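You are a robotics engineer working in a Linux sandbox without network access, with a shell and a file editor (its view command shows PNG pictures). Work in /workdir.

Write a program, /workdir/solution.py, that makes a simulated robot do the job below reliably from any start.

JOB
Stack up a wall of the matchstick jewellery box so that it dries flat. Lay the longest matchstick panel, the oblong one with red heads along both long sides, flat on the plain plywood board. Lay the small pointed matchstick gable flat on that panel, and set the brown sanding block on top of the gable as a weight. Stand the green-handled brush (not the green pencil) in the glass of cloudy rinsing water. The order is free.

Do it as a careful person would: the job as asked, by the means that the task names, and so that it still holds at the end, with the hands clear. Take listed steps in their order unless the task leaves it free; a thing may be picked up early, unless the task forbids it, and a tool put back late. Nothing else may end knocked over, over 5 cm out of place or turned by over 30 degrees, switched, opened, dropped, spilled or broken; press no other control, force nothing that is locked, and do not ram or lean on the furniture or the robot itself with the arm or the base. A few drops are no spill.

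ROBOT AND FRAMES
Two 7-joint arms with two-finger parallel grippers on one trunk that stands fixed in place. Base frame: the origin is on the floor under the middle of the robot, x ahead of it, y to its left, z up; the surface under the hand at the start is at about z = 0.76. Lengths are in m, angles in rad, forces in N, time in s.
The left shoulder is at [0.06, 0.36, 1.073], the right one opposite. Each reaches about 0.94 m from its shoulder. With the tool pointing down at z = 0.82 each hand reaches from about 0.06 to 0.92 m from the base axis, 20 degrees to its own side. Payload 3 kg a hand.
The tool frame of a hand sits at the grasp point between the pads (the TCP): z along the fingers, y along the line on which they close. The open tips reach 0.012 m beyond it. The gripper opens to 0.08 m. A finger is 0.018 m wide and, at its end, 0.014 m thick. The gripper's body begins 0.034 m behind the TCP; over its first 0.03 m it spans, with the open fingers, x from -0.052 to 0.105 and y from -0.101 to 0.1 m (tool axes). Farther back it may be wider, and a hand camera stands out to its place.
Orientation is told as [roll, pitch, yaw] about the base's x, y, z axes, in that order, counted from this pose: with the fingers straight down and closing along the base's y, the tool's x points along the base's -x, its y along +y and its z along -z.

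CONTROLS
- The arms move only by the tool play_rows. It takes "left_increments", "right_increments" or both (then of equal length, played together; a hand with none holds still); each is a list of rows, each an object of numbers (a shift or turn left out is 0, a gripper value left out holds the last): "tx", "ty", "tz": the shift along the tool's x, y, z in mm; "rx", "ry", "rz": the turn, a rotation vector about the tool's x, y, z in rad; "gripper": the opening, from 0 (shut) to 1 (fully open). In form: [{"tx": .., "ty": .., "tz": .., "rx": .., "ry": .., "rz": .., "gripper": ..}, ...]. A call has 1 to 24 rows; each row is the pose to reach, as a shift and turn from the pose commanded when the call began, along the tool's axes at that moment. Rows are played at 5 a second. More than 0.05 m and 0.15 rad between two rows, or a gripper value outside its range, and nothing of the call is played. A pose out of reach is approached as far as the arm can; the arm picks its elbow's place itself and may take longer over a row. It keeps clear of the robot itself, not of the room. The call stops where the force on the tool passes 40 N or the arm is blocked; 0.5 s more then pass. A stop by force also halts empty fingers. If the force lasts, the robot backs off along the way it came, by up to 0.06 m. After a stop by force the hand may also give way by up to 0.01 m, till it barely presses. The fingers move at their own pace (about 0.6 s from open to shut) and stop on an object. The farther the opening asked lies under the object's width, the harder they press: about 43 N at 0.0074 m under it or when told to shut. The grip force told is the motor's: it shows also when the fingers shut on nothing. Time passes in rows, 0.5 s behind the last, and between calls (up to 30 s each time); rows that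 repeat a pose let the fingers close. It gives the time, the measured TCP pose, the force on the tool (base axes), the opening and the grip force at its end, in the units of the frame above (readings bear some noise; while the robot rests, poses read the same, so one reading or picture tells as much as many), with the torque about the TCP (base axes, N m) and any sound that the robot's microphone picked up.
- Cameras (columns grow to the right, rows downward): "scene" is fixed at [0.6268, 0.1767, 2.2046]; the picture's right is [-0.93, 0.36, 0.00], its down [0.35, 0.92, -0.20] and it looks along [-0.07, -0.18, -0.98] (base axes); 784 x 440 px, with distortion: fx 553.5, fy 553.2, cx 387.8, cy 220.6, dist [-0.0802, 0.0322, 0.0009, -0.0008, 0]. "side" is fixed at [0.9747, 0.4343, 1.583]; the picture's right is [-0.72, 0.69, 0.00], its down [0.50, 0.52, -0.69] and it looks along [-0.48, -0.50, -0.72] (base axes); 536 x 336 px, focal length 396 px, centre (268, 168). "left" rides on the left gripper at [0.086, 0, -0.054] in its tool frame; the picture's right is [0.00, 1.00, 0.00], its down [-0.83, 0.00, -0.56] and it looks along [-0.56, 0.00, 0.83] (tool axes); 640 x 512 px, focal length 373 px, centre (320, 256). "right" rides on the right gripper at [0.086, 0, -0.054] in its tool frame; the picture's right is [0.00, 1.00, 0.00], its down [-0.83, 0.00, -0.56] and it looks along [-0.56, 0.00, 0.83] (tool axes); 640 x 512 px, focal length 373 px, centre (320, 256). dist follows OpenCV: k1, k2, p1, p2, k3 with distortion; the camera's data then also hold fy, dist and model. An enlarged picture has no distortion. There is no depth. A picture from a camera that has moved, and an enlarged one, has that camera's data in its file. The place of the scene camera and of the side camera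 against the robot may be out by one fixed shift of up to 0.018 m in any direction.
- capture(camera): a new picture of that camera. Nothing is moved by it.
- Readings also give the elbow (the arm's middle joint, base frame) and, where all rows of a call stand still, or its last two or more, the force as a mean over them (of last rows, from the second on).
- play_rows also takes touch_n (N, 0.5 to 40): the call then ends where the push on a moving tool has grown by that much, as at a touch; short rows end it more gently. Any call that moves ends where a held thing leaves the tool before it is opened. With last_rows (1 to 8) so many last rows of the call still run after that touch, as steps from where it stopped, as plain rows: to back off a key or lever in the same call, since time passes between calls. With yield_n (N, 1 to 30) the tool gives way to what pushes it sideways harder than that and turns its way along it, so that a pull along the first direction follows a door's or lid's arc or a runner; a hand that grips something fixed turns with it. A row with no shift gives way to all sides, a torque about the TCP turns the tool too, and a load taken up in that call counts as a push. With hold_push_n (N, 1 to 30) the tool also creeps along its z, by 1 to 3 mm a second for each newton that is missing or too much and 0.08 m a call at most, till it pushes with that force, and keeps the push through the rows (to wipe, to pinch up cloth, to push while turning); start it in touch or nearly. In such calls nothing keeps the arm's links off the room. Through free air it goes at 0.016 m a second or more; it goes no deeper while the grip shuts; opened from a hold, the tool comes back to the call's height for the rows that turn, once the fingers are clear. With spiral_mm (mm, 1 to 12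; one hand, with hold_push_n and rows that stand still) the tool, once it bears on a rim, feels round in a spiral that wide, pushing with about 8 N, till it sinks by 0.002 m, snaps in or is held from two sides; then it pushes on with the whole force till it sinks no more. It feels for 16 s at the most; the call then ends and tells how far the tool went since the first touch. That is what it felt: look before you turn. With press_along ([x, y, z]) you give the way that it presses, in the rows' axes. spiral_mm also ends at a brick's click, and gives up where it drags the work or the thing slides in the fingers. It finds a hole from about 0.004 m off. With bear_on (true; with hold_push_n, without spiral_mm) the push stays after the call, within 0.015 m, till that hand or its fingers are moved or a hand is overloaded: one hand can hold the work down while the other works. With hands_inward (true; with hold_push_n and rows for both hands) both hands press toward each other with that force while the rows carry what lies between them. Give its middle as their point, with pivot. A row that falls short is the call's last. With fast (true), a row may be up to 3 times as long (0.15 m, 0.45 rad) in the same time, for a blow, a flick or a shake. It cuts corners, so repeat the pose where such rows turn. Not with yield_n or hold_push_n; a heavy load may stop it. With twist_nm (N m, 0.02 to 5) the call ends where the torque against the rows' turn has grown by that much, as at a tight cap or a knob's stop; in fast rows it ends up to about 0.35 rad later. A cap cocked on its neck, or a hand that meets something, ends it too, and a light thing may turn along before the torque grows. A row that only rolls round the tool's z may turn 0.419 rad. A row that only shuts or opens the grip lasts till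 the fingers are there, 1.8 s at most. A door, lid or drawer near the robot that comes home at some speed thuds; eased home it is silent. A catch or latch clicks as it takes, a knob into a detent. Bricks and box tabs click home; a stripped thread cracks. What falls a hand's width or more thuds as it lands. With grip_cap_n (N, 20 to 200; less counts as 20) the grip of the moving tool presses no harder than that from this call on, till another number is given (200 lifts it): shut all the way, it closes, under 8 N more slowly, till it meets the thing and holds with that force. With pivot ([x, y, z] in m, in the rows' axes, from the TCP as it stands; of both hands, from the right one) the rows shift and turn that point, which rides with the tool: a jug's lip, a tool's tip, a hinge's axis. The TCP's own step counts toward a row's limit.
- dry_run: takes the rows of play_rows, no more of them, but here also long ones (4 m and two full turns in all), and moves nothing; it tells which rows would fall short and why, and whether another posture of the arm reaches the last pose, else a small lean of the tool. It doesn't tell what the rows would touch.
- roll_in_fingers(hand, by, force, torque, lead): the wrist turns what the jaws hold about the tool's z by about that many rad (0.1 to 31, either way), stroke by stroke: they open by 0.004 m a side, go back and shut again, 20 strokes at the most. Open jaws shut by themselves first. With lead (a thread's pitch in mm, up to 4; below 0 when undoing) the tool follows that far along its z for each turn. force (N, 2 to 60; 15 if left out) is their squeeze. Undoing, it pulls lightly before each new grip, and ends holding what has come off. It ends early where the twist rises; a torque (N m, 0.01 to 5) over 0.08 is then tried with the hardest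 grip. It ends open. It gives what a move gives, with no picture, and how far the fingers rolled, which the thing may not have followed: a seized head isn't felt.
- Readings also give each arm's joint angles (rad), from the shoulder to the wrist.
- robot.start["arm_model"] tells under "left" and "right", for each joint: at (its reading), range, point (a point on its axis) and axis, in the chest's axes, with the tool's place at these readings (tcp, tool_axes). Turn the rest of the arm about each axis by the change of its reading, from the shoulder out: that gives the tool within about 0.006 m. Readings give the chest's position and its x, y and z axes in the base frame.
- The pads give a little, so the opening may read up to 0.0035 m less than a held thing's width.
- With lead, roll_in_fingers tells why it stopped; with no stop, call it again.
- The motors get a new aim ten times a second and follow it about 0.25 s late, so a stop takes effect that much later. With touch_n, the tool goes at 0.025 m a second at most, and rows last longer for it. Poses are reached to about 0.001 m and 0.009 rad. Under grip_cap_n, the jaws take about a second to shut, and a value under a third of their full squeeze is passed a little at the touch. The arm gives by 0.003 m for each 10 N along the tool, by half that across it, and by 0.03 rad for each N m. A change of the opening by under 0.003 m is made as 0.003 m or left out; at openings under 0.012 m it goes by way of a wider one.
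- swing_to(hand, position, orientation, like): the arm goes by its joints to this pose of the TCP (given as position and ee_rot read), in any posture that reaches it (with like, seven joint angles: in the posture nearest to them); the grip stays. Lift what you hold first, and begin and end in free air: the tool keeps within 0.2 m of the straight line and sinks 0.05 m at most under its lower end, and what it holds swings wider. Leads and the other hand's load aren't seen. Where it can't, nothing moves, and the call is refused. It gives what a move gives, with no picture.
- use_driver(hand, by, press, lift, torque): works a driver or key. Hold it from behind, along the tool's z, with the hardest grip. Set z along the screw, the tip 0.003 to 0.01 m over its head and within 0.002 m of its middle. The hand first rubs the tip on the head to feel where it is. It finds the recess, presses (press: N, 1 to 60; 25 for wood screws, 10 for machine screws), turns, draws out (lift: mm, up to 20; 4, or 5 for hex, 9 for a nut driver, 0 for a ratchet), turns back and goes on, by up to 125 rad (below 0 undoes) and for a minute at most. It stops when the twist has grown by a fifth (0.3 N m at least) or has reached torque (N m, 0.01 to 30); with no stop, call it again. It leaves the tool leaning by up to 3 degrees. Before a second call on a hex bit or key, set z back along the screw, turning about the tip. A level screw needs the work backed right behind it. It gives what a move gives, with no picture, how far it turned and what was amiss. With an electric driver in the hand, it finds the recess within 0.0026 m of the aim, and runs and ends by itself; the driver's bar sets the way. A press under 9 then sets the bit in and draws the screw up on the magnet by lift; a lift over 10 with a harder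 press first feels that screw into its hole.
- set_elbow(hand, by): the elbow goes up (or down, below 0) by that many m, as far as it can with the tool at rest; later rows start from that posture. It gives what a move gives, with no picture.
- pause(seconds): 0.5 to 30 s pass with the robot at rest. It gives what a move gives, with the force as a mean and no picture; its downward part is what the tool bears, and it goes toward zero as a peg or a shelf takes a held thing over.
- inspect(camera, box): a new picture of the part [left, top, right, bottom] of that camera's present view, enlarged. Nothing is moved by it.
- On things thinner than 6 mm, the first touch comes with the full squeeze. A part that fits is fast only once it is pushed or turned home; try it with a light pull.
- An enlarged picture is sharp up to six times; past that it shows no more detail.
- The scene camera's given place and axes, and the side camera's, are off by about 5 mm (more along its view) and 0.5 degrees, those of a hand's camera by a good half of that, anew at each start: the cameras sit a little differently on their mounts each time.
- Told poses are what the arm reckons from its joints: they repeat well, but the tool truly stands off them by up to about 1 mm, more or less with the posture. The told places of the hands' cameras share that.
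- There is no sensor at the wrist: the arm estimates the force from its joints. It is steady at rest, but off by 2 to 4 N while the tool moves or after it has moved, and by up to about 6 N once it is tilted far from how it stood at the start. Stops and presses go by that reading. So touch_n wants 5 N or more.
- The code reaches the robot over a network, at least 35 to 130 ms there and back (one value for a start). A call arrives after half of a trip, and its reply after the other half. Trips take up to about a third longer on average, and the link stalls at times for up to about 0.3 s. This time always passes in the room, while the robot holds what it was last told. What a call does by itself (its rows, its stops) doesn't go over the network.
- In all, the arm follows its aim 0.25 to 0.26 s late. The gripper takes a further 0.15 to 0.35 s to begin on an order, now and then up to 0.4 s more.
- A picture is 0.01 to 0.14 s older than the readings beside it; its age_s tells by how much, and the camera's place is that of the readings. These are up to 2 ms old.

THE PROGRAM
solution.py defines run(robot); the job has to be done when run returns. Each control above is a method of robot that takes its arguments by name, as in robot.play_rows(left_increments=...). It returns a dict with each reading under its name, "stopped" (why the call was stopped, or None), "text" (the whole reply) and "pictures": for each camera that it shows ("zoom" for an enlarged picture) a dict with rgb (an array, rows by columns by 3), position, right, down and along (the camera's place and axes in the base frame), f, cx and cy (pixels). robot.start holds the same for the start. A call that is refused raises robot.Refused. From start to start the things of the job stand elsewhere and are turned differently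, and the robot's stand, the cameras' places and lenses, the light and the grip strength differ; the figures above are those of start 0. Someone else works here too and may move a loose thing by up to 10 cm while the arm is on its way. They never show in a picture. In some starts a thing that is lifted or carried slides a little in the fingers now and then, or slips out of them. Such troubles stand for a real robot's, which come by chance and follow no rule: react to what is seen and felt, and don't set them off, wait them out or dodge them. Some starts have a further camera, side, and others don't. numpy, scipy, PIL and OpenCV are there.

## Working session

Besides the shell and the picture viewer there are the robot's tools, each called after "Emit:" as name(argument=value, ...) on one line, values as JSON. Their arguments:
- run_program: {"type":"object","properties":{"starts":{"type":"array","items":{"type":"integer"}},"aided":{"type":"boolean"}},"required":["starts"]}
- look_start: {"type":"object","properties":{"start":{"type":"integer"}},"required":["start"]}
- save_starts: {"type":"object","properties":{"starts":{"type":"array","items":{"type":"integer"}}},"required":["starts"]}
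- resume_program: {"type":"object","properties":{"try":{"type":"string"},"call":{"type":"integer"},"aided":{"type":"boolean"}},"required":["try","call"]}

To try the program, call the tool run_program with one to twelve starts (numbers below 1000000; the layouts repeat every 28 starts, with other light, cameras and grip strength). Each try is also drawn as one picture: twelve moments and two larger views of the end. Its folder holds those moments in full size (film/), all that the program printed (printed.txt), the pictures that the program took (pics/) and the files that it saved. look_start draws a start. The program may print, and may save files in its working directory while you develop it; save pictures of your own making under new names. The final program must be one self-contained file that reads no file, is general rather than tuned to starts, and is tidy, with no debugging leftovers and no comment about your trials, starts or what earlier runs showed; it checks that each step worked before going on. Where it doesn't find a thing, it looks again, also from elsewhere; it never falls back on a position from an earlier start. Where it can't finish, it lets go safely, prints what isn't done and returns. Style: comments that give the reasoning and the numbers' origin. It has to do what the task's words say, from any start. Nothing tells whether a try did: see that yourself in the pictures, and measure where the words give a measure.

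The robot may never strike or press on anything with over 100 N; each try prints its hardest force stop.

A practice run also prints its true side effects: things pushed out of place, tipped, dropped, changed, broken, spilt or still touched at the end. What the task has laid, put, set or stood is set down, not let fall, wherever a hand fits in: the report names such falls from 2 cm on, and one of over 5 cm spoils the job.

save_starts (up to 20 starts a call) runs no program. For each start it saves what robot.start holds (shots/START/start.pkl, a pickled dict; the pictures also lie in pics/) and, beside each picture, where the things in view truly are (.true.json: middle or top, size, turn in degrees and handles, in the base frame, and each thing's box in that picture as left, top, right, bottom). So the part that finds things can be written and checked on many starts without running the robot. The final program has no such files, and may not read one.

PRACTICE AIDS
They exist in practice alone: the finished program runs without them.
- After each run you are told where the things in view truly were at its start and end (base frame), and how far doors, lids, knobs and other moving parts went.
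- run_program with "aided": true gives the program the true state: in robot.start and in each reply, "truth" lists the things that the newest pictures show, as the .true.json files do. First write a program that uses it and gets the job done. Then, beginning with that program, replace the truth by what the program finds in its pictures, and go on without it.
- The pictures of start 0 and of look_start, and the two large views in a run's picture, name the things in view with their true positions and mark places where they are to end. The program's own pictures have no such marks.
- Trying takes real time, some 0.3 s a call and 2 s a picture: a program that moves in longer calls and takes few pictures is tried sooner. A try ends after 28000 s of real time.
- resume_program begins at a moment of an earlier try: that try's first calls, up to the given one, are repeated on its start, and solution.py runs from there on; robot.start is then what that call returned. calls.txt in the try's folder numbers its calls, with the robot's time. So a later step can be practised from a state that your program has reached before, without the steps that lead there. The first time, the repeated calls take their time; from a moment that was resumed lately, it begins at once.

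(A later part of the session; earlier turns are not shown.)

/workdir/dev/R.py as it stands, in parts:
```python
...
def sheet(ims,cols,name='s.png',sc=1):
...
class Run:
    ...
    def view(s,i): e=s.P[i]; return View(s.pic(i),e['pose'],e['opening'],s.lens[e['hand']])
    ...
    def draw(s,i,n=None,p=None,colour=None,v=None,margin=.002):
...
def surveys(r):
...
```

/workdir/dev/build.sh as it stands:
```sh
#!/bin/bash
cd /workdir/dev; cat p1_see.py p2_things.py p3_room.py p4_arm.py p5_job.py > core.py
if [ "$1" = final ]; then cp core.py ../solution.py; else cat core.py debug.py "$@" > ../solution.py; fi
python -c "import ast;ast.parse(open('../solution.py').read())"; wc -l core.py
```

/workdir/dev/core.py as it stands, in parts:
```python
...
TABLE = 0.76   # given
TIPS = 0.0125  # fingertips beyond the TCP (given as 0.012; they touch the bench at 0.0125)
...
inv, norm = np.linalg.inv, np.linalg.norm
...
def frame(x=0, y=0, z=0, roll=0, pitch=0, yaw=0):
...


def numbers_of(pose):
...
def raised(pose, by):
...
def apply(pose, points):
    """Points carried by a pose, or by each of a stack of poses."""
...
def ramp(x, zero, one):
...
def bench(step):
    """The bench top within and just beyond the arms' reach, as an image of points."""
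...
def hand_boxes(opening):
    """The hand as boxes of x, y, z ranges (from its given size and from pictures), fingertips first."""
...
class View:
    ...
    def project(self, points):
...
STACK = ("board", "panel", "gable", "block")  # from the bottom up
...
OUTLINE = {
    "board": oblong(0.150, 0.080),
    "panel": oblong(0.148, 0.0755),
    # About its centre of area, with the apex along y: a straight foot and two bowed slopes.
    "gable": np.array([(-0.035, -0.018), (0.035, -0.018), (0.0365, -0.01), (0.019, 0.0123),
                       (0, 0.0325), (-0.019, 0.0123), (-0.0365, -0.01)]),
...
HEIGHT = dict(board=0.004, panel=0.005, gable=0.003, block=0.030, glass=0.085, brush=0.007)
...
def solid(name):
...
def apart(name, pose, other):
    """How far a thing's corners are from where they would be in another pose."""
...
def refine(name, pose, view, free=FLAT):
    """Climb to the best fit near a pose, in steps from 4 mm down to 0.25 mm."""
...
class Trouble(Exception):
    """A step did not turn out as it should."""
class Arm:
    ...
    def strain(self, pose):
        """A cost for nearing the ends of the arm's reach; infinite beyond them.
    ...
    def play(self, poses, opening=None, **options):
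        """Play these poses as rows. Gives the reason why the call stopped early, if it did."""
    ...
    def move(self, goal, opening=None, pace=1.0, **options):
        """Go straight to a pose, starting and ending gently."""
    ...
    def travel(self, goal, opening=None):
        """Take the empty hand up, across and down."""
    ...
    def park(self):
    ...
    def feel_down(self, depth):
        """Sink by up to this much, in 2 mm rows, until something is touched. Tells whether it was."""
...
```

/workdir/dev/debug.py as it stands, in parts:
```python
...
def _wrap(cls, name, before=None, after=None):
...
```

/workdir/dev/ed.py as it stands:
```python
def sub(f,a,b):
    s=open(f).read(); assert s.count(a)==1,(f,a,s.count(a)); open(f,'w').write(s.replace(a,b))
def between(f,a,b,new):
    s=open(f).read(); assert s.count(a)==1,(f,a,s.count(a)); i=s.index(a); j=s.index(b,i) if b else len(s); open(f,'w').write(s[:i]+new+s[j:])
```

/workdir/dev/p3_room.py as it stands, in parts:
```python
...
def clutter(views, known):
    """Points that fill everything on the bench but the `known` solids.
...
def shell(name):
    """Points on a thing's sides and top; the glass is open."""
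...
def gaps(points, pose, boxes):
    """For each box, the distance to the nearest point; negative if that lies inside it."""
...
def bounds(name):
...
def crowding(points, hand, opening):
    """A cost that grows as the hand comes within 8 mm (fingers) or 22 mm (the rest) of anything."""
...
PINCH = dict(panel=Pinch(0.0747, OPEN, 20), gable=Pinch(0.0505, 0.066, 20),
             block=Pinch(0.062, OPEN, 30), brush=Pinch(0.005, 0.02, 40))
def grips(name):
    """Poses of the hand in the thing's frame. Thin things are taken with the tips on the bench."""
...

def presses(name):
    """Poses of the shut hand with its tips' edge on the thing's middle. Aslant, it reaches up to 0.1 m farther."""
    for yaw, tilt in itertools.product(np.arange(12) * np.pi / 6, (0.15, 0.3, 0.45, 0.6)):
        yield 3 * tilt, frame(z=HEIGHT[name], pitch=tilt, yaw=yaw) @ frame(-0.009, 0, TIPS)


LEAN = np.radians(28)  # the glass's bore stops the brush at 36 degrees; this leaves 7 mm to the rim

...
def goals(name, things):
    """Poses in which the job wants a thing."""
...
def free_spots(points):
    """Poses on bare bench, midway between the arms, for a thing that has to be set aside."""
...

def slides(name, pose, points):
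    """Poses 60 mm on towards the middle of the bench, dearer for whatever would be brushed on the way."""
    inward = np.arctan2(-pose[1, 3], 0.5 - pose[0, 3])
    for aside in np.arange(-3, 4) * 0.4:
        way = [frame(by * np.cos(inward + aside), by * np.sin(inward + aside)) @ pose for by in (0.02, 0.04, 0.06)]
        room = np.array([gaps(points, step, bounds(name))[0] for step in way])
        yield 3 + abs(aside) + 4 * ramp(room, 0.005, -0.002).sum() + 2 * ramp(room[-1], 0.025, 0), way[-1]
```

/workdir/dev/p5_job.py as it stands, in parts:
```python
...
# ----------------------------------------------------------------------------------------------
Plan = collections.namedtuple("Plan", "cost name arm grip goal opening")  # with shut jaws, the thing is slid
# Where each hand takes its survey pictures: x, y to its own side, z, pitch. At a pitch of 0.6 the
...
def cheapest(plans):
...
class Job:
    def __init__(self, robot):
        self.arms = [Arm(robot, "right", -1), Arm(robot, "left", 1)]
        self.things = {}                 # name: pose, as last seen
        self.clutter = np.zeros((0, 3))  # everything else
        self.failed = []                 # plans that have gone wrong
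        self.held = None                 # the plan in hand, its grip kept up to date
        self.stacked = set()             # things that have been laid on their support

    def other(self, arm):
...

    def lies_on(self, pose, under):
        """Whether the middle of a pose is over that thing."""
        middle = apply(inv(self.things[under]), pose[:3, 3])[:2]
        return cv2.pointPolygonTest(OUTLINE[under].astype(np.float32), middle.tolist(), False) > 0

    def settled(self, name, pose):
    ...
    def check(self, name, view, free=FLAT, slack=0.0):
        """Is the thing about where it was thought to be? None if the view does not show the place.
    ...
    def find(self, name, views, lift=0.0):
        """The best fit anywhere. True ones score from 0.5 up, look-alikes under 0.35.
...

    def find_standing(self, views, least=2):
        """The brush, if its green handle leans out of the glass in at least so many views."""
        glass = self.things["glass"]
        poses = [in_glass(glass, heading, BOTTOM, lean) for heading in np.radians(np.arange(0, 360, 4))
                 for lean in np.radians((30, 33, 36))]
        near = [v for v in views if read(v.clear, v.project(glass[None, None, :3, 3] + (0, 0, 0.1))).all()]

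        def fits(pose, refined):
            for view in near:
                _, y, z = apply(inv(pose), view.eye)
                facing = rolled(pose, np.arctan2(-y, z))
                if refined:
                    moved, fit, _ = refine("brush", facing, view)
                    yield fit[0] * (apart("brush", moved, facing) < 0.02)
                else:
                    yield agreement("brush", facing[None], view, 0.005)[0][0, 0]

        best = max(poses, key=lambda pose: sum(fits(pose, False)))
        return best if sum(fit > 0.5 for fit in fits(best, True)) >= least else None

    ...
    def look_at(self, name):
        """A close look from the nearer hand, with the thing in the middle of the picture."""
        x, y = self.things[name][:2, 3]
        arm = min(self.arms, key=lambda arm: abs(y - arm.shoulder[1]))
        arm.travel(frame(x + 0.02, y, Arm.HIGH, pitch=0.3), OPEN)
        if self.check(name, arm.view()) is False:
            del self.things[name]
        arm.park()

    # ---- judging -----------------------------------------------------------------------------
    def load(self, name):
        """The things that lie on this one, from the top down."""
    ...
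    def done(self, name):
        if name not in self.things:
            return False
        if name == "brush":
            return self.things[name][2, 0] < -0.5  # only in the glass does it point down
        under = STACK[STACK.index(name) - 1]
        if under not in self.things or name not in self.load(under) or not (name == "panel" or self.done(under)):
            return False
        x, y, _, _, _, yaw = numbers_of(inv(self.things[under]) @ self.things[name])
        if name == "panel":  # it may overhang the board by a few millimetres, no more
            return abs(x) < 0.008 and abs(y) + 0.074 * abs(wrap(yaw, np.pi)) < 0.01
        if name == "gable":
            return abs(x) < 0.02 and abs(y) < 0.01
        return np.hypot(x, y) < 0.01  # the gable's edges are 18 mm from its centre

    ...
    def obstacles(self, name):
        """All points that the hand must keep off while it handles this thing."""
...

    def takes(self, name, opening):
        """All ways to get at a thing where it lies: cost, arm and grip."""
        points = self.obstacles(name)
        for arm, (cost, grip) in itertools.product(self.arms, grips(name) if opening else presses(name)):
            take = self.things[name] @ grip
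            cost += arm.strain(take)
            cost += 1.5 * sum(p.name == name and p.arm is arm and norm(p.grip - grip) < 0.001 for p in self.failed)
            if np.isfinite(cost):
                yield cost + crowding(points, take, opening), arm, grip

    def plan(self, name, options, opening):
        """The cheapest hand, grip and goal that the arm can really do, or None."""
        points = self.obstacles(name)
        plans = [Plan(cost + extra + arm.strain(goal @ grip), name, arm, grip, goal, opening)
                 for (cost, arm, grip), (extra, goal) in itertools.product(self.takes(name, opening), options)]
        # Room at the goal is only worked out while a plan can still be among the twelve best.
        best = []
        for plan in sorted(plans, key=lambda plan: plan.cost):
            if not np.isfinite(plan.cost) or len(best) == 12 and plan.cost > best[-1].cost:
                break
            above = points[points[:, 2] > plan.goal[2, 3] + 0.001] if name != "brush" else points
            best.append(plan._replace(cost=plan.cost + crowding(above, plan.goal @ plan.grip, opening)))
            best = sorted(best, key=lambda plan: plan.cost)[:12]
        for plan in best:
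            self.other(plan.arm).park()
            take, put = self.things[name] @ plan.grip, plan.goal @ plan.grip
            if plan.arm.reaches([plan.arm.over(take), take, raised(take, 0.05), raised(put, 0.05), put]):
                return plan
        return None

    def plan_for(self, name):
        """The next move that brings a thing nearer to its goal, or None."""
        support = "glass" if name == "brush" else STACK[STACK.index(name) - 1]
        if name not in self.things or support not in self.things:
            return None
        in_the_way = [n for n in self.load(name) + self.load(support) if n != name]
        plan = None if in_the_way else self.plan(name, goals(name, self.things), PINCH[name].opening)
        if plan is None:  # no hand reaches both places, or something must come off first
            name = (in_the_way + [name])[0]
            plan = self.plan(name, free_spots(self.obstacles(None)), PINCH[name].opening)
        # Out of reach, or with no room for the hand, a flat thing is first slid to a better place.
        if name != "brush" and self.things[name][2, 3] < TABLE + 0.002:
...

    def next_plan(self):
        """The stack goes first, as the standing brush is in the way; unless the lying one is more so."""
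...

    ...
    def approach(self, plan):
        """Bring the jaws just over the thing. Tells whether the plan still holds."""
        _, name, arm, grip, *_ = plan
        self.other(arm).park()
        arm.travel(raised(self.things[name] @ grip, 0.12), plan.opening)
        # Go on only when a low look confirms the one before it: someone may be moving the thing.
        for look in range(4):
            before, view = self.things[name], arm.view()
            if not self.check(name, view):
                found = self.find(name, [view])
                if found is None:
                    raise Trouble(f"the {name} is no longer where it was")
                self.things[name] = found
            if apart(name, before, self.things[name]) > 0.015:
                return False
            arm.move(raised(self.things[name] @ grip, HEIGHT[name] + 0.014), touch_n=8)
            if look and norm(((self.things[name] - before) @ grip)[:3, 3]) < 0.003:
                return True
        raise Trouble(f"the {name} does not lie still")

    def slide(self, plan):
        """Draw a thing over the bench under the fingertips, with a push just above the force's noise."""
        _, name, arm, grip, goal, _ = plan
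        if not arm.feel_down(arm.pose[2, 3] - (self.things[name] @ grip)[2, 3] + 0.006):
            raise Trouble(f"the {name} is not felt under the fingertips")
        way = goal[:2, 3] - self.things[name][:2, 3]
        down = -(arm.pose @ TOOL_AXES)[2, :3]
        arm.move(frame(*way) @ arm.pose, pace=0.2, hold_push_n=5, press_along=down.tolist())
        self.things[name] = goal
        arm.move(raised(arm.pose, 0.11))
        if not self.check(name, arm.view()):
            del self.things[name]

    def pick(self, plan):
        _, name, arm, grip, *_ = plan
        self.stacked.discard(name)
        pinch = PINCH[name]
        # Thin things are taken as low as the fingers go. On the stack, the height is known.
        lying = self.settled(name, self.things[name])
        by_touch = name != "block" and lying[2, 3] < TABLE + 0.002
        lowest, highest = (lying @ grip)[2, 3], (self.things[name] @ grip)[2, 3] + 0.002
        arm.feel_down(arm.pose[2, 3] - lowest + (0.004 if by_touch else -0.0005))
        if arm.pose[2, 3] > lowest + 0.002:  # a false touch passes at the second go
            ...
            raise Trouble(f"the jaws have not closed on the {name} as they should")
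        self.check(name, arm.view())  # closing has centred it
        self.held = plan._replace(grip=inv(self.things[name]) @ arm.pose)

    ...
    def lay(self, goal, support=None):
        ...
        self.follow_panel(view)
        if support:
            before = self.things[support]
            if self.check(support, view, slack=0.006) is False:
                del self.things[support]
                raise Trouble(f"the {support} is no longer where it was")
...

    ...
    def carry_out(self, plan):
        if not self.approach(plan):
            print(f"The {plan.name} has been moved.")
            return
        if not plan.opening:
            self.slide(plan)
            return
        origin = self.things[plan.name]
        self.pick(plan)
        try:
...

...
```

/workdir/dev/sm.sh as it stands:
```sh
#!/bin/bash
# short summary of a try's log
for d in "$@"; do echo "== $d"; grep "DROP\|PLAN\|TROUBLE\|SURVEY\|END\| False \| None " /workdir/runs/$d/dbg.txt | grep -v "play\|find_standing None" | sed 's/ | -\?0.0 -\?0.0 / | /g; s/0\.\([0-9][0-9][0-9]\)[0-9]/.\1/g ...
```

```bash
cd /workdir; for s in 17 21 18; do echo == $s; awk '/DROP/{n++} n>='$([ $s = 18 ] && echo 2 || echo 2) runs/013_start$s/dbg.txt | grep -v "brush\|glass\|route\|clutter" | grep "DROP\|PLAN\|check gable\|check block\|find\|TROUBLE\|touch_n" | sed 's/ | -\?0.0 -\?0.0 / | /g; s/0\.\([0-9][0-9][0-9]\)[0-9]/.\1/g; s/stopped in row.*//' | head -24 | cut -c1-200; done
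```

```text
== 17
 196.8 DROP gable [.000 -.038 .009 | -7.5]
 211.5 TROUBLE dropped on purpose
 252.0   find_standing None true [0.666, -0.222, 0.764] yaw -19 tilt 0
 252.0   check block True [.512 .458 .760 | 170.0] d [-1.2  1.7  0.   0.   0.   0.3] [0.98 1.   0.97] [0.88 0.5  0.88] true [0.512, 0.459, 0.775] yaw -10 tilt 0
 252.0   find gable 0 [.496 .087 .760 | 114.3] true [0.493, 0.089, 0.769] yaw -246 tilt 19
 265.1 PLAN gable 0.066 2.92 left grip [.000 .007 .012 | 180.0] goal [.458 .070 .769 | 117.9]
 271.9   check gable True [.497 .085 .760 | 115.5] d [-2.  -0.   0.   0.   0.   1.2] [1.   1.   0.92] [0.4 0.3 1. ] true [0.493, 0.089, 0.769] yaw -246 tilt 19
 276.9   check gable True [.499 .081 .760 | 115.5] d [-4. -0.  0.  0.  0. -0.] [0.78 0.7  0.98] [0.4  0.36 1.  ] true [0.493, 0.089, 0.769] yaw -246 tilt 19
 278.3   check gable True [.498 .079 .760 | 119.4] d [-1.8  1.2  0.   0.   0.   3.9] [0.96 0.87 1.  ] [0.3  0.38 1.  ] true [0.493, 0.089, 0.769] yaw -246 tilt 19
 281.5   play left [.493 .075 .781 | -0.1 0.0 -60.7] op .065 0.0 [-0.3, 0.1, 0.1] {'touch_n': 5} 
 282.6   play left [.492 .075 .781 | -0.1 0.0 -60.7] op .065 0.1 [0.2, 0.7, -1.6] {'touch_n': 5} 
 282.6 TROUBLE a finger has come down on something beside the gable
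 319.6   find_standing None true [0.666, -0.222, 0.764] yaw -19 tilt 0
 319.6   check block True [.512 .458 .760 | 170.0] d [-1.2  1.8  0.   0.   0.   0.3] [0.97 1.   0.99] [0.9  0.5  0.88] true [0.512, 0.459, 0.775] yaw -10 tilt 0
 319.6   find gable 0 [.499 .087 .760 | 116.7] true [0.493, 0.089, 0.769] yaw -243 tilt 19
 333.2 PLAN gable 0.066 2.14 right grip [.000 .007 .012 | 0.0] goal [.458 .070 .769 | 117.9]
 342.5   check gable True [.495 .092 .760 | 117.1] d [6.  1.5 0.  0.  0.  0.4] [1.   1.   0.87] [0.4 0.4 1. ] true [0.493, 0.089, 0.769] yaw -243 tilt 19
 347.6   check gable True [.491 .097 .760 | 112.4] d [ 6.6  1.   0.   0.   0.  -4.7] [0.75 0.94 0.98] [0.4 0.3 1. ] true [0.493, 0.089, 0.769] yaw -243 tilt 19
 349.1   check gable True [.492 .095 .760 | 115.1] d [-3.  -0.4  0.   0.   0.   2.7] [0.77 1.   1.  ] [0.4  0.38 1.  ] true [0.493, 0.089, 0.769] yaw -243 tilt 19
 350.4   check gable True [.492 .096 .760 | 115.1] d [ 1.  -0.2  0.   0.   0.   0. ] [0.64 0.9  1.  ] [0.4 0.4 1. ] true [0.493, 0.089, 0.769] yaw -243 tilt 19
 353.8   play right [.486 .093 .781 | 0.2 0.3 115.0] op .066 0.2 [2.0, -2.2, -1.2] {'touch_n': 5} 
 354.9   play right [.486 .093 .781 | 0.2 0.3 115.0] op .066 0.0 [2.3, -1.9, -0.9] {'touch_n': 5} 
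 354.9 TROUBLE a finger has come down on something beside the gable
 395.0   find_standing None true [0.666, -0.222, 0.764] yaw -19 tilt 0
== 21
 254.7 DROP gable [.000 -.046 .009 | -12.0]
 275.1 TROUBLE dropped on purpose
 311.9   find_standing None true [0.695, -0.269, 0.764] yaw 3 tilt 0
 311.9   check block True [.483 .215 .760 | 105.9] d [-0.  -1.3  0.   0.   0.   0. ] [0.97 0.98 0.99] [0.5  0.69 0.67] true [0.484, 0.215, 0.775] yaw -74 tilt 0
 311.9   find gable 0 [.537 -.104 .760 | 32.4] true [0.537, -0.105, 0.768] yaw 31 tilt 18
 322.9 PLAN gable 0.066 9.62 left grip [.000 .007 .012 | 180.0] goal [.499 -.071 .769 | 46.3]
 322.9 PLAN gable 0 17.09 right grip [-.000 -.007 .016 | 0.0 8.6 90.0] goal [.582 -.065 .760 | 32.4]
 339.2   play right [.633 -.271 .772 | -0.1 0.3 3.1] op .020 0.1 [-0.4, 0.0, -0.5] {'touch_n': 5} 
 371.5   find_standing [.456 -.391 .843 | 0.0 54.0 0.0] true [0.458, -0.393, 0.846] yaw 0 tilt 54
 384.0 PLAN gable 0.066 9.62 left grip [.000 .007 .012 | 180.0] goal [.499 -.071 .769 | 46.3]
 384.0 PLAN gable 0 17.09 right grip [-.000 -.007 .016 | 0.0 8.6 90.0] goal [.582 -.065 .760 | 32.4]
 395.6   check gable True [.534 -.109 .760 | 32.4] d [-4.8 -2.3  0.   0.   0.  -0. ] [0.88 0.9  0.97] [0.65 0.45 1.  ] true [0.537, -0.105, 0.768] yaw 31 tilt 18
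 400.6   check gable True [.531 -.111 .760 | 32.4] d [-4.  -0.2  0.   0.   0.   0. ] [0.93 0.91 0.94] [0.6 0.4 1. ] true [0.537, -0.105, 0.768] yaw 31 tilt 18
 401.8   check gable True [.531 -.111 .760 | 32.4] d [ 0.2 -0.   0.   0.   0.   0. ] [0.94 0.89 0.92] [0.6 0.4 1. ] true [0.537, -0.105, 0.768] yaw 31 tilt 18
 405.1   play left [.526 -.105 .781 | -0.1 0.1 -147.8] op .066 0.2 [0.3, -0.2, 0.9] {'touch_n': 5} 
 406.2   play left [.526 -.105 .781 | -0.1 0.1 -147.8] op .066 0.0 [0.6, 0.0, -0.8] {'touch_n': 5} 
 406.2 TROUBLE a finger has come down on something beside the gable
 446.6   find_standing [.456 -.391 .843 | 0.0 54.0 0.0] true [0.458, -0.393, 0.846] yaw 0 tilt 54
 446.6   check block True [.483 .215 .760 | 105.9] d [-0.  -1.3  0.   0.   0.   0. ] [0.95 1.   0.99] [0.5  0.69 0.66] true [0.484, 0.215, 0.775] yaw -74 tilt 0
 446.6   find gable 0 [.538 -.105 .760 | 32.9] true [0.538, -0.106, 0.768] yaw 32 tilt 17
 446.6 PLAN gable 0.066 10.51 left grip [.000 .007 .012 | 0.0] goal [.493 -.066 .769 | -133.7]
 446.6 PLAN gable 0 17.09 right grip [-.000 -.007 .016 | 0.0 8.6 90.0] goal [.583 -.065 .760 | 32.9]
 459.9   check gable True [.539 -.107 .760 | 32.2] d [-0.5 -1.5  0.   0.   0.  -0.8] [1.   0.97 0.87] [0.7 0.5 1. ] true [0.538, -0.106, 0.768] yaw 32 tilt 17
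 464.9   check gable True [.544 -.103 .760 | 27.0] d [ 6.1  0.7  0.   0.   0.  -5.1] [0.86 0.88 0.96] [0.76 0.5  1.  ] true [0.538, -0.106, 0.768] yaw 32 tilt 17
== 18
 299.4 DROP gable [-.061 .009 .009 | 30.0]
 307.0 TROUBLE the right arm was stopped: 
 345.2   find_standing None true [0.695, -0.319, 0.764] yaw 3 tilt 0
 345.2   check block True [.463 .017 .760 | 140.0] d [-1.7  0.3  0.   0.   0.   0. ] [1. 1. 1.] [1. 1. 1.] true [0.462, 0.018, 0.775] yaw 140 tilt 0
 345.2   find gable 0 [.526 -.153 .769 | 38.0] true [0.524, -0.147, 0.771] yaw 37 tilt 0
 358.3 PLAN gable 0.066 0.23 left grip [.000 .007 .012 | 180.0] goal [.575 -.155 .769 | 8.3]
 369.2   check gable True [.523 -.153 .769 | 38.0] d [-2.2  1.7  0.   0.   0.  -0. ] [0.95 0.95] [0.86 0.95] true [0.524, -0.147, 0.771] yaw 37 tilt 0
 374.3   check gable True [.523 -.153 .769 | 37.6] d [-0.   0.2  0.   0.   0.  -0.4] [0.9  0.95] [0.9 1. ] true [0.524, -0.147, 0.771] yaw 37 tilt 0
 380.9   check gable True [.522 -.152 .769 | 37.6] d [-0.2  0.2  0.   0.   0.  -0. ] [0.91 0.95] [0.9  0.95] true [0.524, -0.147, 0.771] yaw 38 tilt 0
 390.8   play left [.574 -.148 .782 | 0.0 0.5 -171.6] op .049 20.4 [1.7, 0.6, 0.5] {'touch_n': 5} 
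 394.9   check gable True [.576 -.155 .769 | 8.7] d [0.8 0.6 0.  0.  0.  0.4] [0.96 0.95] [1. 1.] true [0.58, -0.151, 0.771] yaw 8 tilt 0
 407.3 PLAN block 0.08 0.19 right grip [.000 .000 .020 | 0.0] goal [.576 -.155 .772 | 8.7]
 418.0   check block True [.461 .017 .760 | 140.0] d [0.  0.8 0.  0.  0.  0. ] [1. 1. 1.] [1. 1. 1.] true [0.462, 0.018, 0.775] yaw 140 tilt 0
 422.1   check block True [.461 .018 .760 | 140.0] d [ 0.2 -0.2  0.   0.   0.   0. ] [1. 1. 1.] [1. 1. 1.] true [0.462, 0.018, 0.775] yaw 140 tilt 0
 431.4   check block True [.462 .017 .760 | 140.0] d [-1.  -0.2  0.   0.   0.   0. ] [1. 1. 1.] [0.22 0.5  0.62] true [0.462, 0.018, 0.775] yaw 140 tilt 0
 431.4 DROP block [.000 -.039 .012 | 9.2]
 449.4 TROUBLE dropped on purpose
 487.7   find_standing None true [0.695, -0.319, 0.764] yaw 3 tilt 0
 487.7   find block 0 [.593 -.211 .760 | 12.1] true [0.592, -0.209, 0.781] yaw 13 tilt 10
 487.7   check gable True [.577 -.153 .769 | 9.8] d [1.2 1.  0.  0.  0.  1.2] [0.83 0.85] [0.95 0.99] true [0.58, -0.151, 0.771] yaw 8 tilt 0
 500.2 PLAN block 0.08 7.76 right grip [.010 .000 .020 | 0.0] goal [.576 -.155 .772 | 8.7]
 500.2 PLAN block 0 17.47 right grip [-.003 -.006 .043 | 0.0 8.6 60.0] goal [.569 -.156 .760 | 12.1]
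 517.0   play right [.643 -.321 .772 | 0.0 -0.2 3.2] op .019 0.2 [-0.6, -0.2, 2.2] {'touch_n': 5} 
 551.4   find_standing [.365 -.245 .843 | 0.0 54.0 4.0] true [0.367, -0.245, 0.846] yaw 3 tilt 57
```

```bash
cd /workdir; grep -B14 "panel does not lie still" runs/013_start18/dbg.txt | head -18 | cut -c1-220;  grep -B8 "block has not stayed" runs/013_start16/dbg.txt | cut -c1-220; grep -A22 "block has not stayed" runs/013_start16/dbg.txt | grep -v picture | cut -c1-220
```

```text
  46.0   picture 8 right [0.5950 -0.1518 0.9800 | 0.0 17.1 -0.1]
  46.0   check board True [0.5752 -0.1519 0.7600 | 0.0 0.0 8.7] d [ 0.5 -0.2  0.   0.   0.  -0. ] [1. 1. 1.] [1. 1. 1.] true [0.575, -0.152, 0.762] yaw -171 tilt 0
  54.1   picture 9 right [0.4159 -0.2423 0.9791 | -0.3 17.5 -0.2]
  54.1   check glass True [0.3955 -0.2430 0.7600 | 0.0 0.0 0.0] d [ 0.  -0.5  0.   0.   0.   0. ] [0.87 1.   0.8 ] [1. 1. 1.] true [0.395, -0.243, 0.803] yaw -147 tilt 0
  57.9   undone ['panel', 'gable', 'block', 'brush'] clutter 112650 [array([ 0.001, -0.002, -0.   ]), array([ 0.002, -0.   , -0.005])]
  57.9 PLAN panel 0.08 0.20 left grip [0.0200 0.0000 0.0125 | 0.0 0.0 180.0] goal [0.5752 -0.1519 0.7640 | 0.0 0.0 8.7]
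  65.6   picture 10 left [0.6521 0.0301 0.8922 | -0.2 0.0 -41.3]
  65.6   check panel True [0.6683 0.0133 0.7600 | 0.0 0.0 139.0] d [-2.5  1.8  0.   0.   0.   0.2] [1. 1. 1. 1.] [1. 1. 1. 1.] true [0.667, 0.014, 0.763] yaw -42 tilt 0
  70.6   picture 11 left [0.6530 0.0268 0.7918 | 0.3 0.0 -40.8]
  70.6   check panel True [0.6709 0.0114 0.7600 | 0.0 0.0 138.8] d [-3.2 -0.2  0.   0.   0.  -0.2] [1. 1. 1. 1.] [1. 1. 1. 1.] true [0.667, 0.014, 0.763] yaw -42 tilt 0
  72.1   picture 12 left [0.6561 0.0240 0.7914 | -0.2 -0.0 -41.3]
  72.1   check panel True [0.6683 0.0133 0.7600 | 0.0 0.0 139.0] d [3.2 0.2 0.  0.  0.  0.2] [1.   1.   1.   0.91] [1. 1. 1. 1.] true [0.667, 0.014, 0.763] yaw -42 tilt 0
  73.5   picture 13 left [0.6533 0.0268 0.7914 | 0.3 0.0 -40.8]
  73.5   check panel True [0.6709 0.0117 0.7600 | 0.0 0.0 138.8] d [-3.  -0.5  0.   0.   0.  -0.2] [1. 1. 1. 1.] [1. 1. 1. 1.] true [0.667, 0.014, 0.763] yaw -42 tilt 0
  75.0 TROUBLE the panel does not lie still
 412.2   route [0.5008 0.1670 0.8252 | 0.1 0.0 144.5] [0.5053 0.1484 0.8252 | 0.1 0.0 124.5] [0.5393 0.0990 0.8252 | 0.1 0.0 124.5]
 416.6   picture 59 right [0.5047 0.1489 0.8254 | 0.0 -0.2 124.6]
 416.6    HELD block mid [-19.   1.   4.] yaw -4 tilt 8 op 0.0632
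 416.6   check gable True [0.5535 0.0835 0.7690 | 0.0 0.0 -50.7] d [ 0.5 -1.5  0.   0.   0.   1.6] [1.   0.85] [0.1  0.24] true [0.558, 0.084, 0.771] yaw -53 tilt 0
 422.4   play right [0.5399 0.0995 0.7884 | -0.2 0.2 124.6] op 0.0632 24.3 [-1.2, -3.1, 0.5] {'touch_n': 5} stopped in row 9 (ri
 424.5   play right [0.5388 0.0992 0.7886 | -0.2 0.2 124.7] op 0.0800 0.0 [-0.7, -3.2, 0.6] {} None
 426.2   picture 60 right [0.5397 0.0985 0.8986 | -0.3 0.2 124.6]
 426.2   check block False [0.5538 0.0853 0.7720 | 0.0 0.0 126.4] d [ 0.7  0.2  0.   0.   0.  -1.3] [0.19 0.82] [1. 1.] true [0.545, 0.079, 0.787] yaw 123 tilt 0
 426.2 TROUBLE the block has not stayed where it was put
 426.2 TROUBLE the block has not stayed where it was put
 428.3   play right [0.5397 0.0985 0.8984 | -0.2 0.2 124.6] op 0.0800 0.0 [-0.2, -3.4, 0.5] {} None
 437.8 SURVEY
 465.0   check glass True [0.4355 -0.1542 0.7600 | 0.0 0.0 0.0] d [-0.8  0.3  0.   0.   0.   0. ] [1.  1.  0.7] [1. 1. 1.] true [0.436, -0.155, 0.803] yaw -179 tilt 0
 465.0   find_standing None true [0.629, -0.192, 0.764] yaw 1 tilt 0
 465.0   find brush 0 [0.6263 -0.1902 0.7600 | 0.0 0.0 1.4] true [0.629, -0.192, 0.764] yaw 1 tilt 0
 465.0   find block 0 [0.5541 0.0806 0.7720 | 0.0 0.0 127.4] true [0.545, 0.079, 0.787] yaw 123 tilt 0
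 474.1   check glass True [0.4360 -0.1547 0.7600 | 0.0 0.0 0.0] d [-0.2 -0.3  0.   0.   0.   0. ] [0.87 1.   0.89] [1. 1. 1.] true [0.436, -0.155, 0.803] yaw -179 tilt 0
 478.3   undone ['brush'] clutter 123647 [array([-0.001,  0.004, -0.001]), array([-0.002, -0.003,  0.001])]
 478.3 PLAN brush 0.02 0.85 left grip [-0.0600 0.0000 0.0137 | 0.0 8.6 180.0] goal [0.4077 -0.1547 0.8562 | 0.0 62.0 0.0]
 490.8   check brush True [0.6258 -0.1920 0.7600 | 0.0 0.0 1.5] d [-0.5 -1.7  0.   0.   0.   0.2] [1. 1. 0.] [1.   0.33 0.  ] true [0.629, -0.192, 0.764] yaw 1 tilt 0
 495.6   check brush True [0.6263 -0.1920 0.7600 | 0.0 0.0 1.5] d [ 0.5  0.   0.   0.   0.  -0. ] [1. 1.] [0.88 0.33] true [0.629, -0.192, 0.764] yaw 1 tilt 0
```

```bash
cd /workdir; dev/sm.sh 013_start17 | grep -v "SURVEY\|None true" | tail -22; grep -A12 "PLAN gable 0 " runs/013_start17/dbg.txt | grep "gable 0 \|touch_n\|check" | tail -12 | cut -c1-200; cd dev; cat > t16.py <<'E'
from R import *
r=Run('013_start16')
T=frame(.545,.079,.772,yaw=np.radians(123))
F=frame(.5541,.0806,.772,yaw=np.radians(127.4))
idx=surveys(r)[-2]; print(idx)
ims=[]
for i in [60]+idx:
    v=r.view(i); u=v.project(T[:3,3]).astype(int)
    if not (0<u[0]<640 and 0<u[1]<400): continue
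    for s in (T,F):
        p,f,se=refine('block',s,v); print(i,numbers_of(inv(T)@p).round(3),f,se)
    u=np.clip(u,130,(510,382)); c=np.s_[u[1]-130:u[1]+130,u[0]-130:u[0]+130]
    ims+=[r.draw(i,'block',T)[c],r.draw(i,'block',T,colour='speckled')[c]]
sheet(ims,6,sc=1.0)
E
python t16.py
```

```text
 354.9 TROUBLE a finger has come down on something beside the gable
 408.4 PLAN gable 0.066 2.58 left grip [.000 .007 .013 | 0.0 -4.6 180.0] goal [.458 .070 .769 | 117.9]
 427.4 TROUBLE a finger has come down on something beside the gable
 478.1 PLAN gable 0.066 3.11 left grip [.000 .007 .013 | 0.0 4.6 180.0] goal [.458 .070 .769 | 117.9]
 478.1 PLAN brush 0.02 0.40 right grip [-.050 .000 .012 | 0.0] goal [.379 -.183 .856 | 0.0 62.0 0.0]
 540.5 PLAN gable 0.066 3.11 left grip [.000 .007 .013 | 0.0 4.6 180.0] goal [.458 .070 .769 | 117.9]
 557.8 TROUBLE a finger has come down on something beside the gable
 595.1 PLAN gable 0.066 2.60 right grip [.000 .007 .013 | 0.0 4.6 0.0] goal [.458 .070 .769 | 117.9]
 616.8 TROUBLE a finger has come down on something beside the gable
 656.8 PLAN gable 0.066 3.90 left grip [.000 .007 .013 | 0.0 9.2 180.0] goal [.458 .070 .769 | 117.9]
 675.3 TROUBLE a finger has come down on something beside the gable
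 712.5 PLAN gable 0.066 8.56 left grip [.000 .007 .013 | 0.0 -9.2 180.0] goal [.458 .070 .769 | 117.9]
 712.5 PLAN gable 0 8.69 left grip [.003 -.006 .016 | 0.0 8.6 120.0] goal [.559 .066 .760 | 117.1]
 733.0 TROUBLE a finger has come down on something beside the gable
 770.1 PLAN gable 0.066 9.61 right grip [.000 .007 .013 | 0.0 9.2 0.0] goal [.458 .070 .769 | 117.9]
 770.1 PLAN gable 0 8.63 left grip [.003 -.006 .016 | 0.0 8.6 120.0] goal [.559 .067 .760 | 117.1]
 789.6   check gable False [.497 .086 .760 | 118.6] d [-1.   0.5  0.   0.   0.   1.6] [1.   1.   0.32] [0.3 0.2 1. ] true [0.496, 0.091, 0.768] yaw -2
 807.8 PLAN gable 0.066 10.01 right grip [.000 .007 .013 | 0.0 9.2 0.0] goal [.458 .070 .769 | 117.9]
 807.8 PLAN gable 0 5.44 right grip [-.006 .003 .016 | 0.0 8.6 -30.0] goal [.582 .019 .760 | 122.6]
 833.5 PLAN gable 0.066 1.08 right grip [.000 .007 .012 | 180.0] goal [.451 .066 .769 | -62.1]
 856.1 TROUBLE a finger has come down on something beside the gable
 865.7 END cpu 54
 788.0   check gable True [0.4976 0.0877 0.7600 | 0.0 0.0 117.1] d [-4.  -0.   0.   0.   0.   6.3] [0.97 0.67 0.6 ] [0.3  0.29 1.  ] true [0.496, 0.091, 0.768] yaw -243 tilt 18
 789.6   check gable False [0.4976 0.0866 0.7600 | 0.0 0.0 118.6] d [-1.   0.5  0.   0.   0.   1.6] [1.   1.   0.32] [0.3 0.2 1. ] true [0.496, 0.091, 0.768] yaw -243 tilt 18
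 789.6   find gable 0 [0.4994 0.0875 0.7600 | 0.0 0.0 123.0] true [0.496, 0.091, 0.768] yaw -243 tilt 18
 793.2   play left [0.5021 0.0935 0.7849 | 0.1 8.5 -116.9] op 0.0000 22.3 [0.3, 0.0, 1.8] {'touch_n': 5} stopped in row 7 (le
 798.2   check gable True [0.5489 0.0691 0.7600 | 0.0 0.0 122.6] d [6.8 8.6 0.  0.  0.  5.5] [0.88 0.96 0.69] [1. 1. 1.] true [0.546, 0.073, 0.766] yaw -240 tilt 11
 807.8 PLAN gable 0 5.44 right grip [-0.0061 0.0035 0.0167 | 0.0 8.6 -30.0] goal [0.5820 0.0191 0.7600 | 0.0 0.0 122.6]
 817.8   check gable True [0.5495 0.0740 0.7600 | 0.0 0.0 119.4] d [ 3.8 -3.2  0.   0.   0.  -3.1] [0.89 0.91 0.88] [1. 1. 1.] true [0.546, 0.073, 0.766] yaw -240 tilt 11
 822.9   check gable True [0.5501 0.0772 0.7600 | 0.0 0.0 113.9] d [ 2.5 -2.1  0.   0.   0.  -5.5] [0.6 0.9 1. ] [0.2  1.   0.25] true [0.546, 0.073, 0.766] yaw -240 tilt 11
 824.4   check gable True [0.5508 0.0762 0.7600 | 0.0 0.0 113.1] d [-1.2 -0.2  0.   0.   0.  -0.8] [0.71 0.9  1.  ] [0.3  1.   0.38] true [0.546, 0.073, 0.766] yaw -240 tilt 11
 828.4   play right [0.5506 0.0695 0.7807 | 0.1 8.5 83.0] op 0.0000 30.5 [0.6, -1.5, 0.8] {'touch_n': 5} stopped in row 10 (r
 833.5   check gable True [0.5799 0.0166 0.7600 | 0.0 0.0 121.4] d [-0.9  3.1  0.   0.   0.  -1.2] [0.86 0.91 0.89] [1. 1. 1.] true [0.576, 0.016, 0.766] yaw -238 tilt 11
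 845.1   check gable True [0.5819 0.0129 0.7600 | 0.0 0.0 122.6] d [-4.3  0.2  0.   0.   0.   1.2] [0.91 0.95 0.88] [1. 1. 1.] true [0.576, 0.016, 0.766] yaw -238 tilt 11
[61, 62, 63, 64, 65, 66, 67, 68]
60 [-0.001 -0.001  0.     0.     0.    -0.014] [0.809 0.97 ] [1. 1.]
60 [-0.001 -0.001  0.     0.     0.    -0.014] [0.784 0.969] [1. 1.]
63 [ 0.004 -0.006  0.     0.     0.     0.073] [0.92 0.57] [1. 1.]
63 [ 0.003 -0.005  0.     0.     0.     0.086] [0.914 0.572] [1. 1.]
64 [-0.     0.001  0.     0.     0.    -0.018] [0.997 0.388] [0.893 0.938]
64 [-0.     0.     0.     0.     0.    -0.019] [0.998 0.39 ] [0.883 0.938]
66 [ 0.     0.005  0.     0.     0.    -0.027] [0.405 0.775] [0.375 0.5  ]
66 [ 0.003 -0.005  0.     0.     0.     0.077] [0.205 0.694] [0.438 0.5  ]
67 [-0.001 -0.     0.     0.     0.    -0.027] [0.542 0.572] [1. 1.]
67 [-0.001 -0.     0.     0.     0.    -0.032] [0.55  0.586] [1. 1.]
68 [-0.003 -0.008  0.     0.     0.     0.1  ] [0.887 0.721] [1. 1.]
68 [-0.004 -0.009  0.     0.     0.     0.077] [0.899 0.707] [1. 1.]
```

View /workdir/dev/s.png

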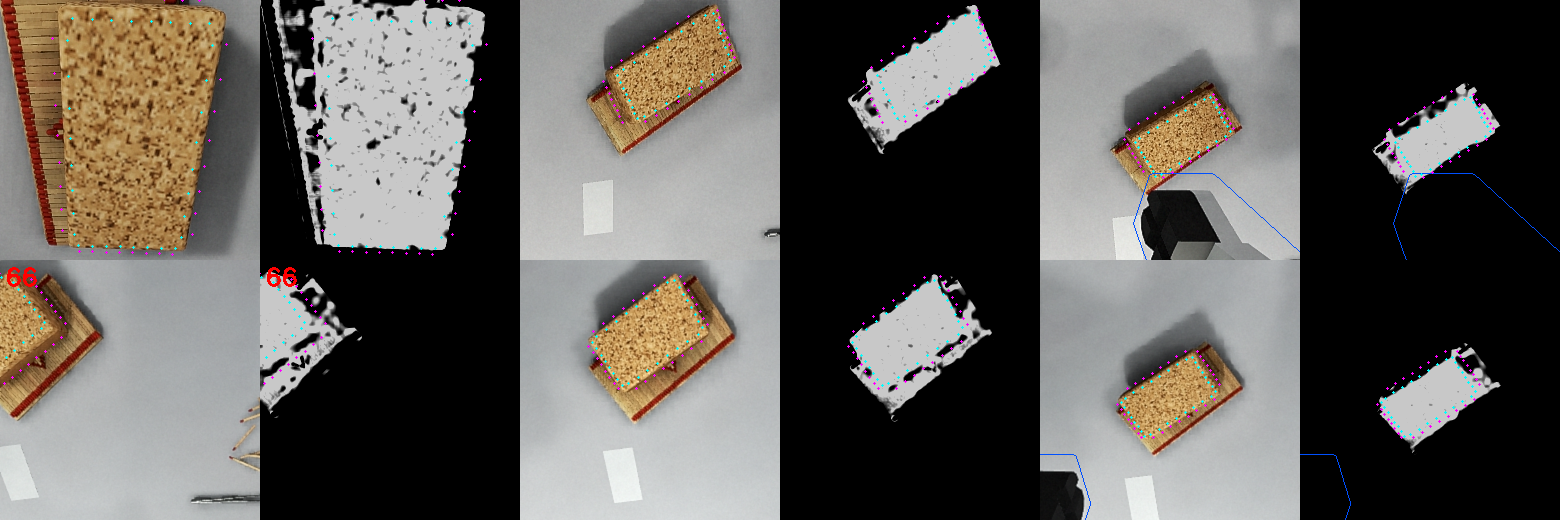

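```bash
cd /workdir/dev; cat > e5.py <<'E'
from ed import *
between('p3_room.py','def presses(name):','LEAN = np.radians(28)','')
between('p3_room.py','def slides(name, pose, points):',None,'''FORK = 0.012  # the opening to push with: two fingertips keep a pointed thing on course


def pushes(name, pose, points, onto=None):
    """Ways to push a thin thing over the bench, towards its middle or up `onto` a point of the stack.

    The fingertips start 12 mm behind it and go 80 mm, or until they are 4 mm from anything else.
    Aslant, they reach up to 0.1 m farther than in a grip.
    """
    def remote(place):
        return norm(place[:2, 3] - (0.52, 0))

    headings = np.arange(24) * np.pi / 12 if onto is None else [np.arctan2(*(onto - pose[:3, 3])[1::-1])]
    for heading, (tilt, facing) in itertools.product(headings, ((0, 0), (0, np.pi), (0.25, 0), (0.5, 0), (0.7, 0))):
        course = frame(*pose[:3, 3], yaw=heading)
        behind = apply(inv(course) @ pose, solid(name))[:, 0].min() - 0.012
        hand = course @ frame(behind, pitch=tilt) @ frame(-0.009, 0, TIPS, yaw=facing)
        steps = (frame(*by * course[:3, 0]) for by in np.arange(41) * 0.002)
        steps = list(itertools.takewhile(lambda step: gaps(points, step @ hand, hand_boxes(FORK)).min() > 0.004, steps))
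        if len(steps) < (25 if onto is None else 12):
            continue
        goal, cost = steps[-1] @ pose, 3 + 2 * tilt
        if onto is None:  # the thing must not run into anything, nor end up farther out
            room = np.array([gaps(points, step @ pose, bounds(name))[0] for step in steps[::-10]])
            if room[:-1].min() < min(0.003, room[-1] - 0.002) or remote(goal) > max(0.17, remote(pose)):
                continue
            cost += 2 * ramp(room[0], 0.025, 0) + 30 * (remote(goal) - remote(pose) + 0.08)
        yield cost, inv(pose) @ hand, [(0, goal)]


''')
f='p5_job.py'
sub(f,'''"cost name arm grip goal opening")  # with shut jaws, the thing is slid''','''"cost name arm grip goal opening")''')
sub(f,'''        self.held = None                 # the plan in hand''','''        self.misses = collections.Counter()  # how often in a row each thing could not be picked up
        self.held = None                 # the plan in hand''')
sub(f,'''    def find_standing(self''','''    def locate(self, name, view):
        """Bring a thing's pose up to date from a close view, wherever in that view it is."""
        if not self.check(name, view):
            self.things[name] = self.find(name, [view])
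            if self.things[name] is None:
                del self.things[name]
                raise Trouble(f"the {name} is not where it should be")

    def find_standing(self''')
sub(f,'''        under = STACK[STACK.index(name) - 1]
        if under not in self.things or name not in self.load(under) or not (name == "panel" or self.done(under)):
            return False
''','''        under = STACK[STACK.index(name) - 1]
        if name not in self.stacked or under not in self.things or name not in self.load(under):
            return False
        if name != "panel" and not self.done(under):
            return False
''')
between(f,'''    def takes(self, name, opening):''','''        # Room at the goal''','''    def plan(self, name, ways, opening):
        """Of these ways (cost, grip, goals), the cheapest that an arm can really do, or None."""
        points, plans = self.obstacles(name), []
        for arm, (cost, grip, ends) in itertools.product(self.arms, ways):
            take = self.things[name] @ grip
            cost += arm.strain(take)
            cost += 1.5 * sum(p.name == name and p.arm is arm and norm(p.grip - grip) < 0.001 for p in self.failed)
            if np.isfinite(cost):
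                cost += crowding(points, take, opening)
                plans += [Plan(cost + extra + arm.strain(goal @ grip), name, arm, grip, goal, opening)
                          for extra, goal in ends]
''')
between(f,'''    def plan_for(self, name):''','''    def next_plan(self):''','''    def plan_carry(self, name, ends):
        return self.plan(name, [(cost, grip, ends) for cost, grip in grips(name)], PINCH[name].opening)

    def plan_push(self, name, onto=None):
        return self.plan(name, pushes(name, self.things[name], self.obstacles(name), onto), FORK)

    def plan_for(self, name):
        """The next move that brings a thing nearer to its goal, or None."""
        support = "glass" if name == "brush" else STACK[STACK.index(name) - 1]
        if name not in self.things or support not in self.things:
            return None
        in_the_way = [n for n in self.load(name) + self.load(support) if n != name]
        plan = None if in_the_way else self.plan_carry(name, goals(name, self.things))
        if plan is None:  # no hand reaches both places, or something must come off first
            name = (in_the_way + [name])[0]
            plan = self.plan_carry(name, free_spots(self.obstacles(None)))
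        pose = self.things[name]
        if name not in ("panel", "gable") or pose[2, 3] > TABLE + 0.002:
            return plan
        if name == "gable" and self.done("panel") and overlap("gable", pose, self.things["panel"]) > 0.006:
            # It leans on the panel's edge, where no pinch gets hold of it.
            middle = np.clip(apply(inv(self.things["panel"]), pose[:3, 3]), (-0.044, -0.008, 0), (0.044, 0.008, 0))
            return self.plan_push(name, apply(self.things["panel"], middle)) or self.plan_push(name) or plan
        if plan is None or self.misses[name] > 1:
            return self.plan_push(name) or plan
        if crowding(self.obstacles(name), pose @ plan.grip, plan.opening) > 3:
            return cheapest([plan, self.plan_push(name)])
        return plan

''')
sub(f,'''    def lies_on(self, pose, under):
        """Whether the middle of a pose is over that thing."""
        middle = apply(inv(self.things[under]), pose[:3, 3])[:2]
        return cv2.pointPolygonTest(OUTLINE[under].astype(np.float32), middle.tolist(), False) > 0
''','''    def inside(self, name, points):
        """How far the innermost of these points lies within a thing's outline, seen from above."""
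        outline = OUTLINE[name].astype(np.float32)
        return max(cv2.pointPolygonTest(outline, p[:2].tolist(), True) for p in apply(inv(self.things[name]), points))

    def lies_on(self, pose, under):
        return self.inside(under, [pose[:3, 3]]) > 0
''')
sub(f,'''overlap("gable", pose, self.things["panel"]) > 0.006''','''self.inside("panel", apply(pose, shell(name))) > 0.006''')
between(f,'''        self.other(arm).park()
        arm.travel(raised(self.things[name] @ grip, 0.12)''','''    def pick(self, plan):''','''        arm.travel(raised(self.things[name] @ grip, 0.12), plan.opening)
        # Go on only when a low look confirms the one before it: someone may be moving the thing.
        for look in range(4):
            before = self.things[name]
            self.locate(name, arm.view())
            if apart(name, before, self.things[name]) > 0.015:
                return False
            arm.move(raised(self.things[name] @ grip, HEIGHT[name] + 0.014), touch_n=8)
            x, y, _ = (inv(before @ grip) @ self.things[name] @ grip)[:3, 3]
            if look and abs(x) < 0.006 and abs(y) < 0.002:  # only across the jaws is there little room
                return True
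        raise Trouble(f"the {name} does not lie still")

    def push(self, plan):
        """Push a thing with the fingertips just clear of the bench. Where it ends, a survey has to tell."""
        _, name, arm, grip, goal, _ = plan
        start = self.things.pop(name) @ grip
        arm.travel(raised(start, 0.1), FORK)
        arm.move(raised(start, 0.02), touch_n=8)
        if not arm.feel_down(0.025) or arm.pose[2, 3] > start[2, 3] + 0.002:
            raise Trouble(f"the bench is not felt behind the {name}")
        clear = arm.pose[2, 3] - start[2, 3] + 0.0008
        arm.play([raised(start, clear)])
        arm.move(raised(goal @ grip, clear), pace=0.25, touch_n=6)
        self.misses[name] = 0
        arm.park()

''')
sub(f,'''        self.stacked.discard(name)
''','''        self.stacked.discard(name)
        self.misses[name] += 1
''')
sub(f,'''        lowest, highest = (lying @ grip)[2, 3], (self.things[name] @ grip)[2, 3] + 0.002
''','''        lowest = (lying @ grip)[2, 3]
        highest = (self.things[name] @ grip)[2, 3] + (0.011 if name == "block" else 0.002)  # it still catches
''')
sub(f,'''        self.check(name, arm.view())  # closing has centred it
''','''        self.misses[name] = 0
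        self.check(name, arm.view())  # closing has centred it
''')
sub(f,'''        if self.check(name, arm.view()) is False:
            raise Trouble(f"the {name} has not stayed where it was put")
        if support:
            self.stacked.add(name)
''','''        if support:
            self.stacked.add(name)
        self.locate(name, arm.view())
''')
sub(f,'''        if not self.approach(plan):
            print(f"The {plan.name} has been moved.")
            return
        if not plan.opening:
            self.slide(plan)
            return
''','''        if plan.opening == FORK:
            self.push(plan)
            return
        if not self.approach(plan):
            print(f"The {plan.name} has been moved.")
            return
''')
E
python e5.py; cat > resume.py <<'E'

# ---- practice-only: a resumed try begins with the panel on the board --------------------------
_wrap(Job, "__init__", after=lambda r, job, robot: job.stacked.add("panel"))
E
./build.sh resume.py; cat > t20.py <<'E'
# offline planning with a robot whose dry_run always agrees
from R import *
import time
class Rb:
    start={f'{h}_{k}':v for h,s in(('left',1),('right',-1)) for k,v in (('position',[.45,.56*s,1.15]),('ee_rot',[0,.45,0]),('opening',.08))}
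    Refused=KeyError
    dry_run=staticmethod(lambda **k:dict(text=''))
def job(d,k=-1):
    r=Run(d); j=Job(Rb); j.things=dict(r.P[k]['things']); j.clutter=r.log['clutter'].astype(float); return r,j
def show(p): return None if p is None else '%.2f %s op %.3f grip %s goal %s'%(p.cost,p.arm.name,p.opening,numbers_of(p.grip).round(3),numbers_of(p.goal).round(3))
if __name__=='__main__':
    r,j=job('010_start20',39); j.stacked={'panel'}; t=time.time(); print(numbers_of(j.things['gable']),show(j.plan_for('gable')),time.time()-t)
    for dx in (.02,.04,.06):
        j.things['gable']=frame(.837+dx,-.04,.76,yaw=1.8); j.clutter=j.clutter[j.clutter[:,0]<.6]; print(dx,show(j.plan_for('gable')))
    r,j=job('013_start21'); j.stacked={'panel'}; j.things['gable']=frame(.537,-.104,.76,yaw=np.radians(32.4)); t=time.time(); print(show(j.plan_for('gable')),time.time()-t); print(show(j.plan_push('gable')))
E
python t20.py; grep -n " 27[5-9]\.\| 28[0-9]\." ../runs/013_start21/calls.txt | head -5;  grep -n " 21[1-9]\.\| 22[0-9]\." ../runs/013_start17/calls.txt | head -5; grep -n " 449\.\| 45[0-9]\." ../runs/013_start18/calls.txt | head -5
```

```text
1207 core.py
[ 0.837 -0.092  0.76   0.     0.     1.8  ] None 5.247474193572998
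0.02 9.46 right op 0.012 grip [ 0.001 -0.03   0.015  0.     0.7    1.603] goal [ 0.78  -0.061  0.76   0.     0.     1.8  ]
0.04 None
0.06 None
3.56 left op 0.012 grip [ 0.011 -0.046  0.012  0.     0.    -1.328] goal [ 0.504 -0.072  0.76   0.     0.     0.565] 0.5364997386932373
7.26 left op 0.012 grip [ 0.025 -0.047  0.012  0.     0.    -1.089] goal [ 0.495 -0.08   0.76   0.     0.     0.565]
135:135 275.1 s play_rows
136:136 277.6 s play_rows
137:137 280.0 s play_rows
138:138 284.6 s play_rows
139:139 285.7 s play_rows
101:101 211.5 s play_rows
102:102 214.1 s play_rows
103:103 216.4 s play_rows
104:104 220.2 s play_rows
105:105 224.0 s play_rows
204:204 449.4 s play_rows
205:205 452.2 s play_rows
206:206 454.5 s play_rows
207:207 458.5 s play_rows
208:208 459.8 s play_rows
```

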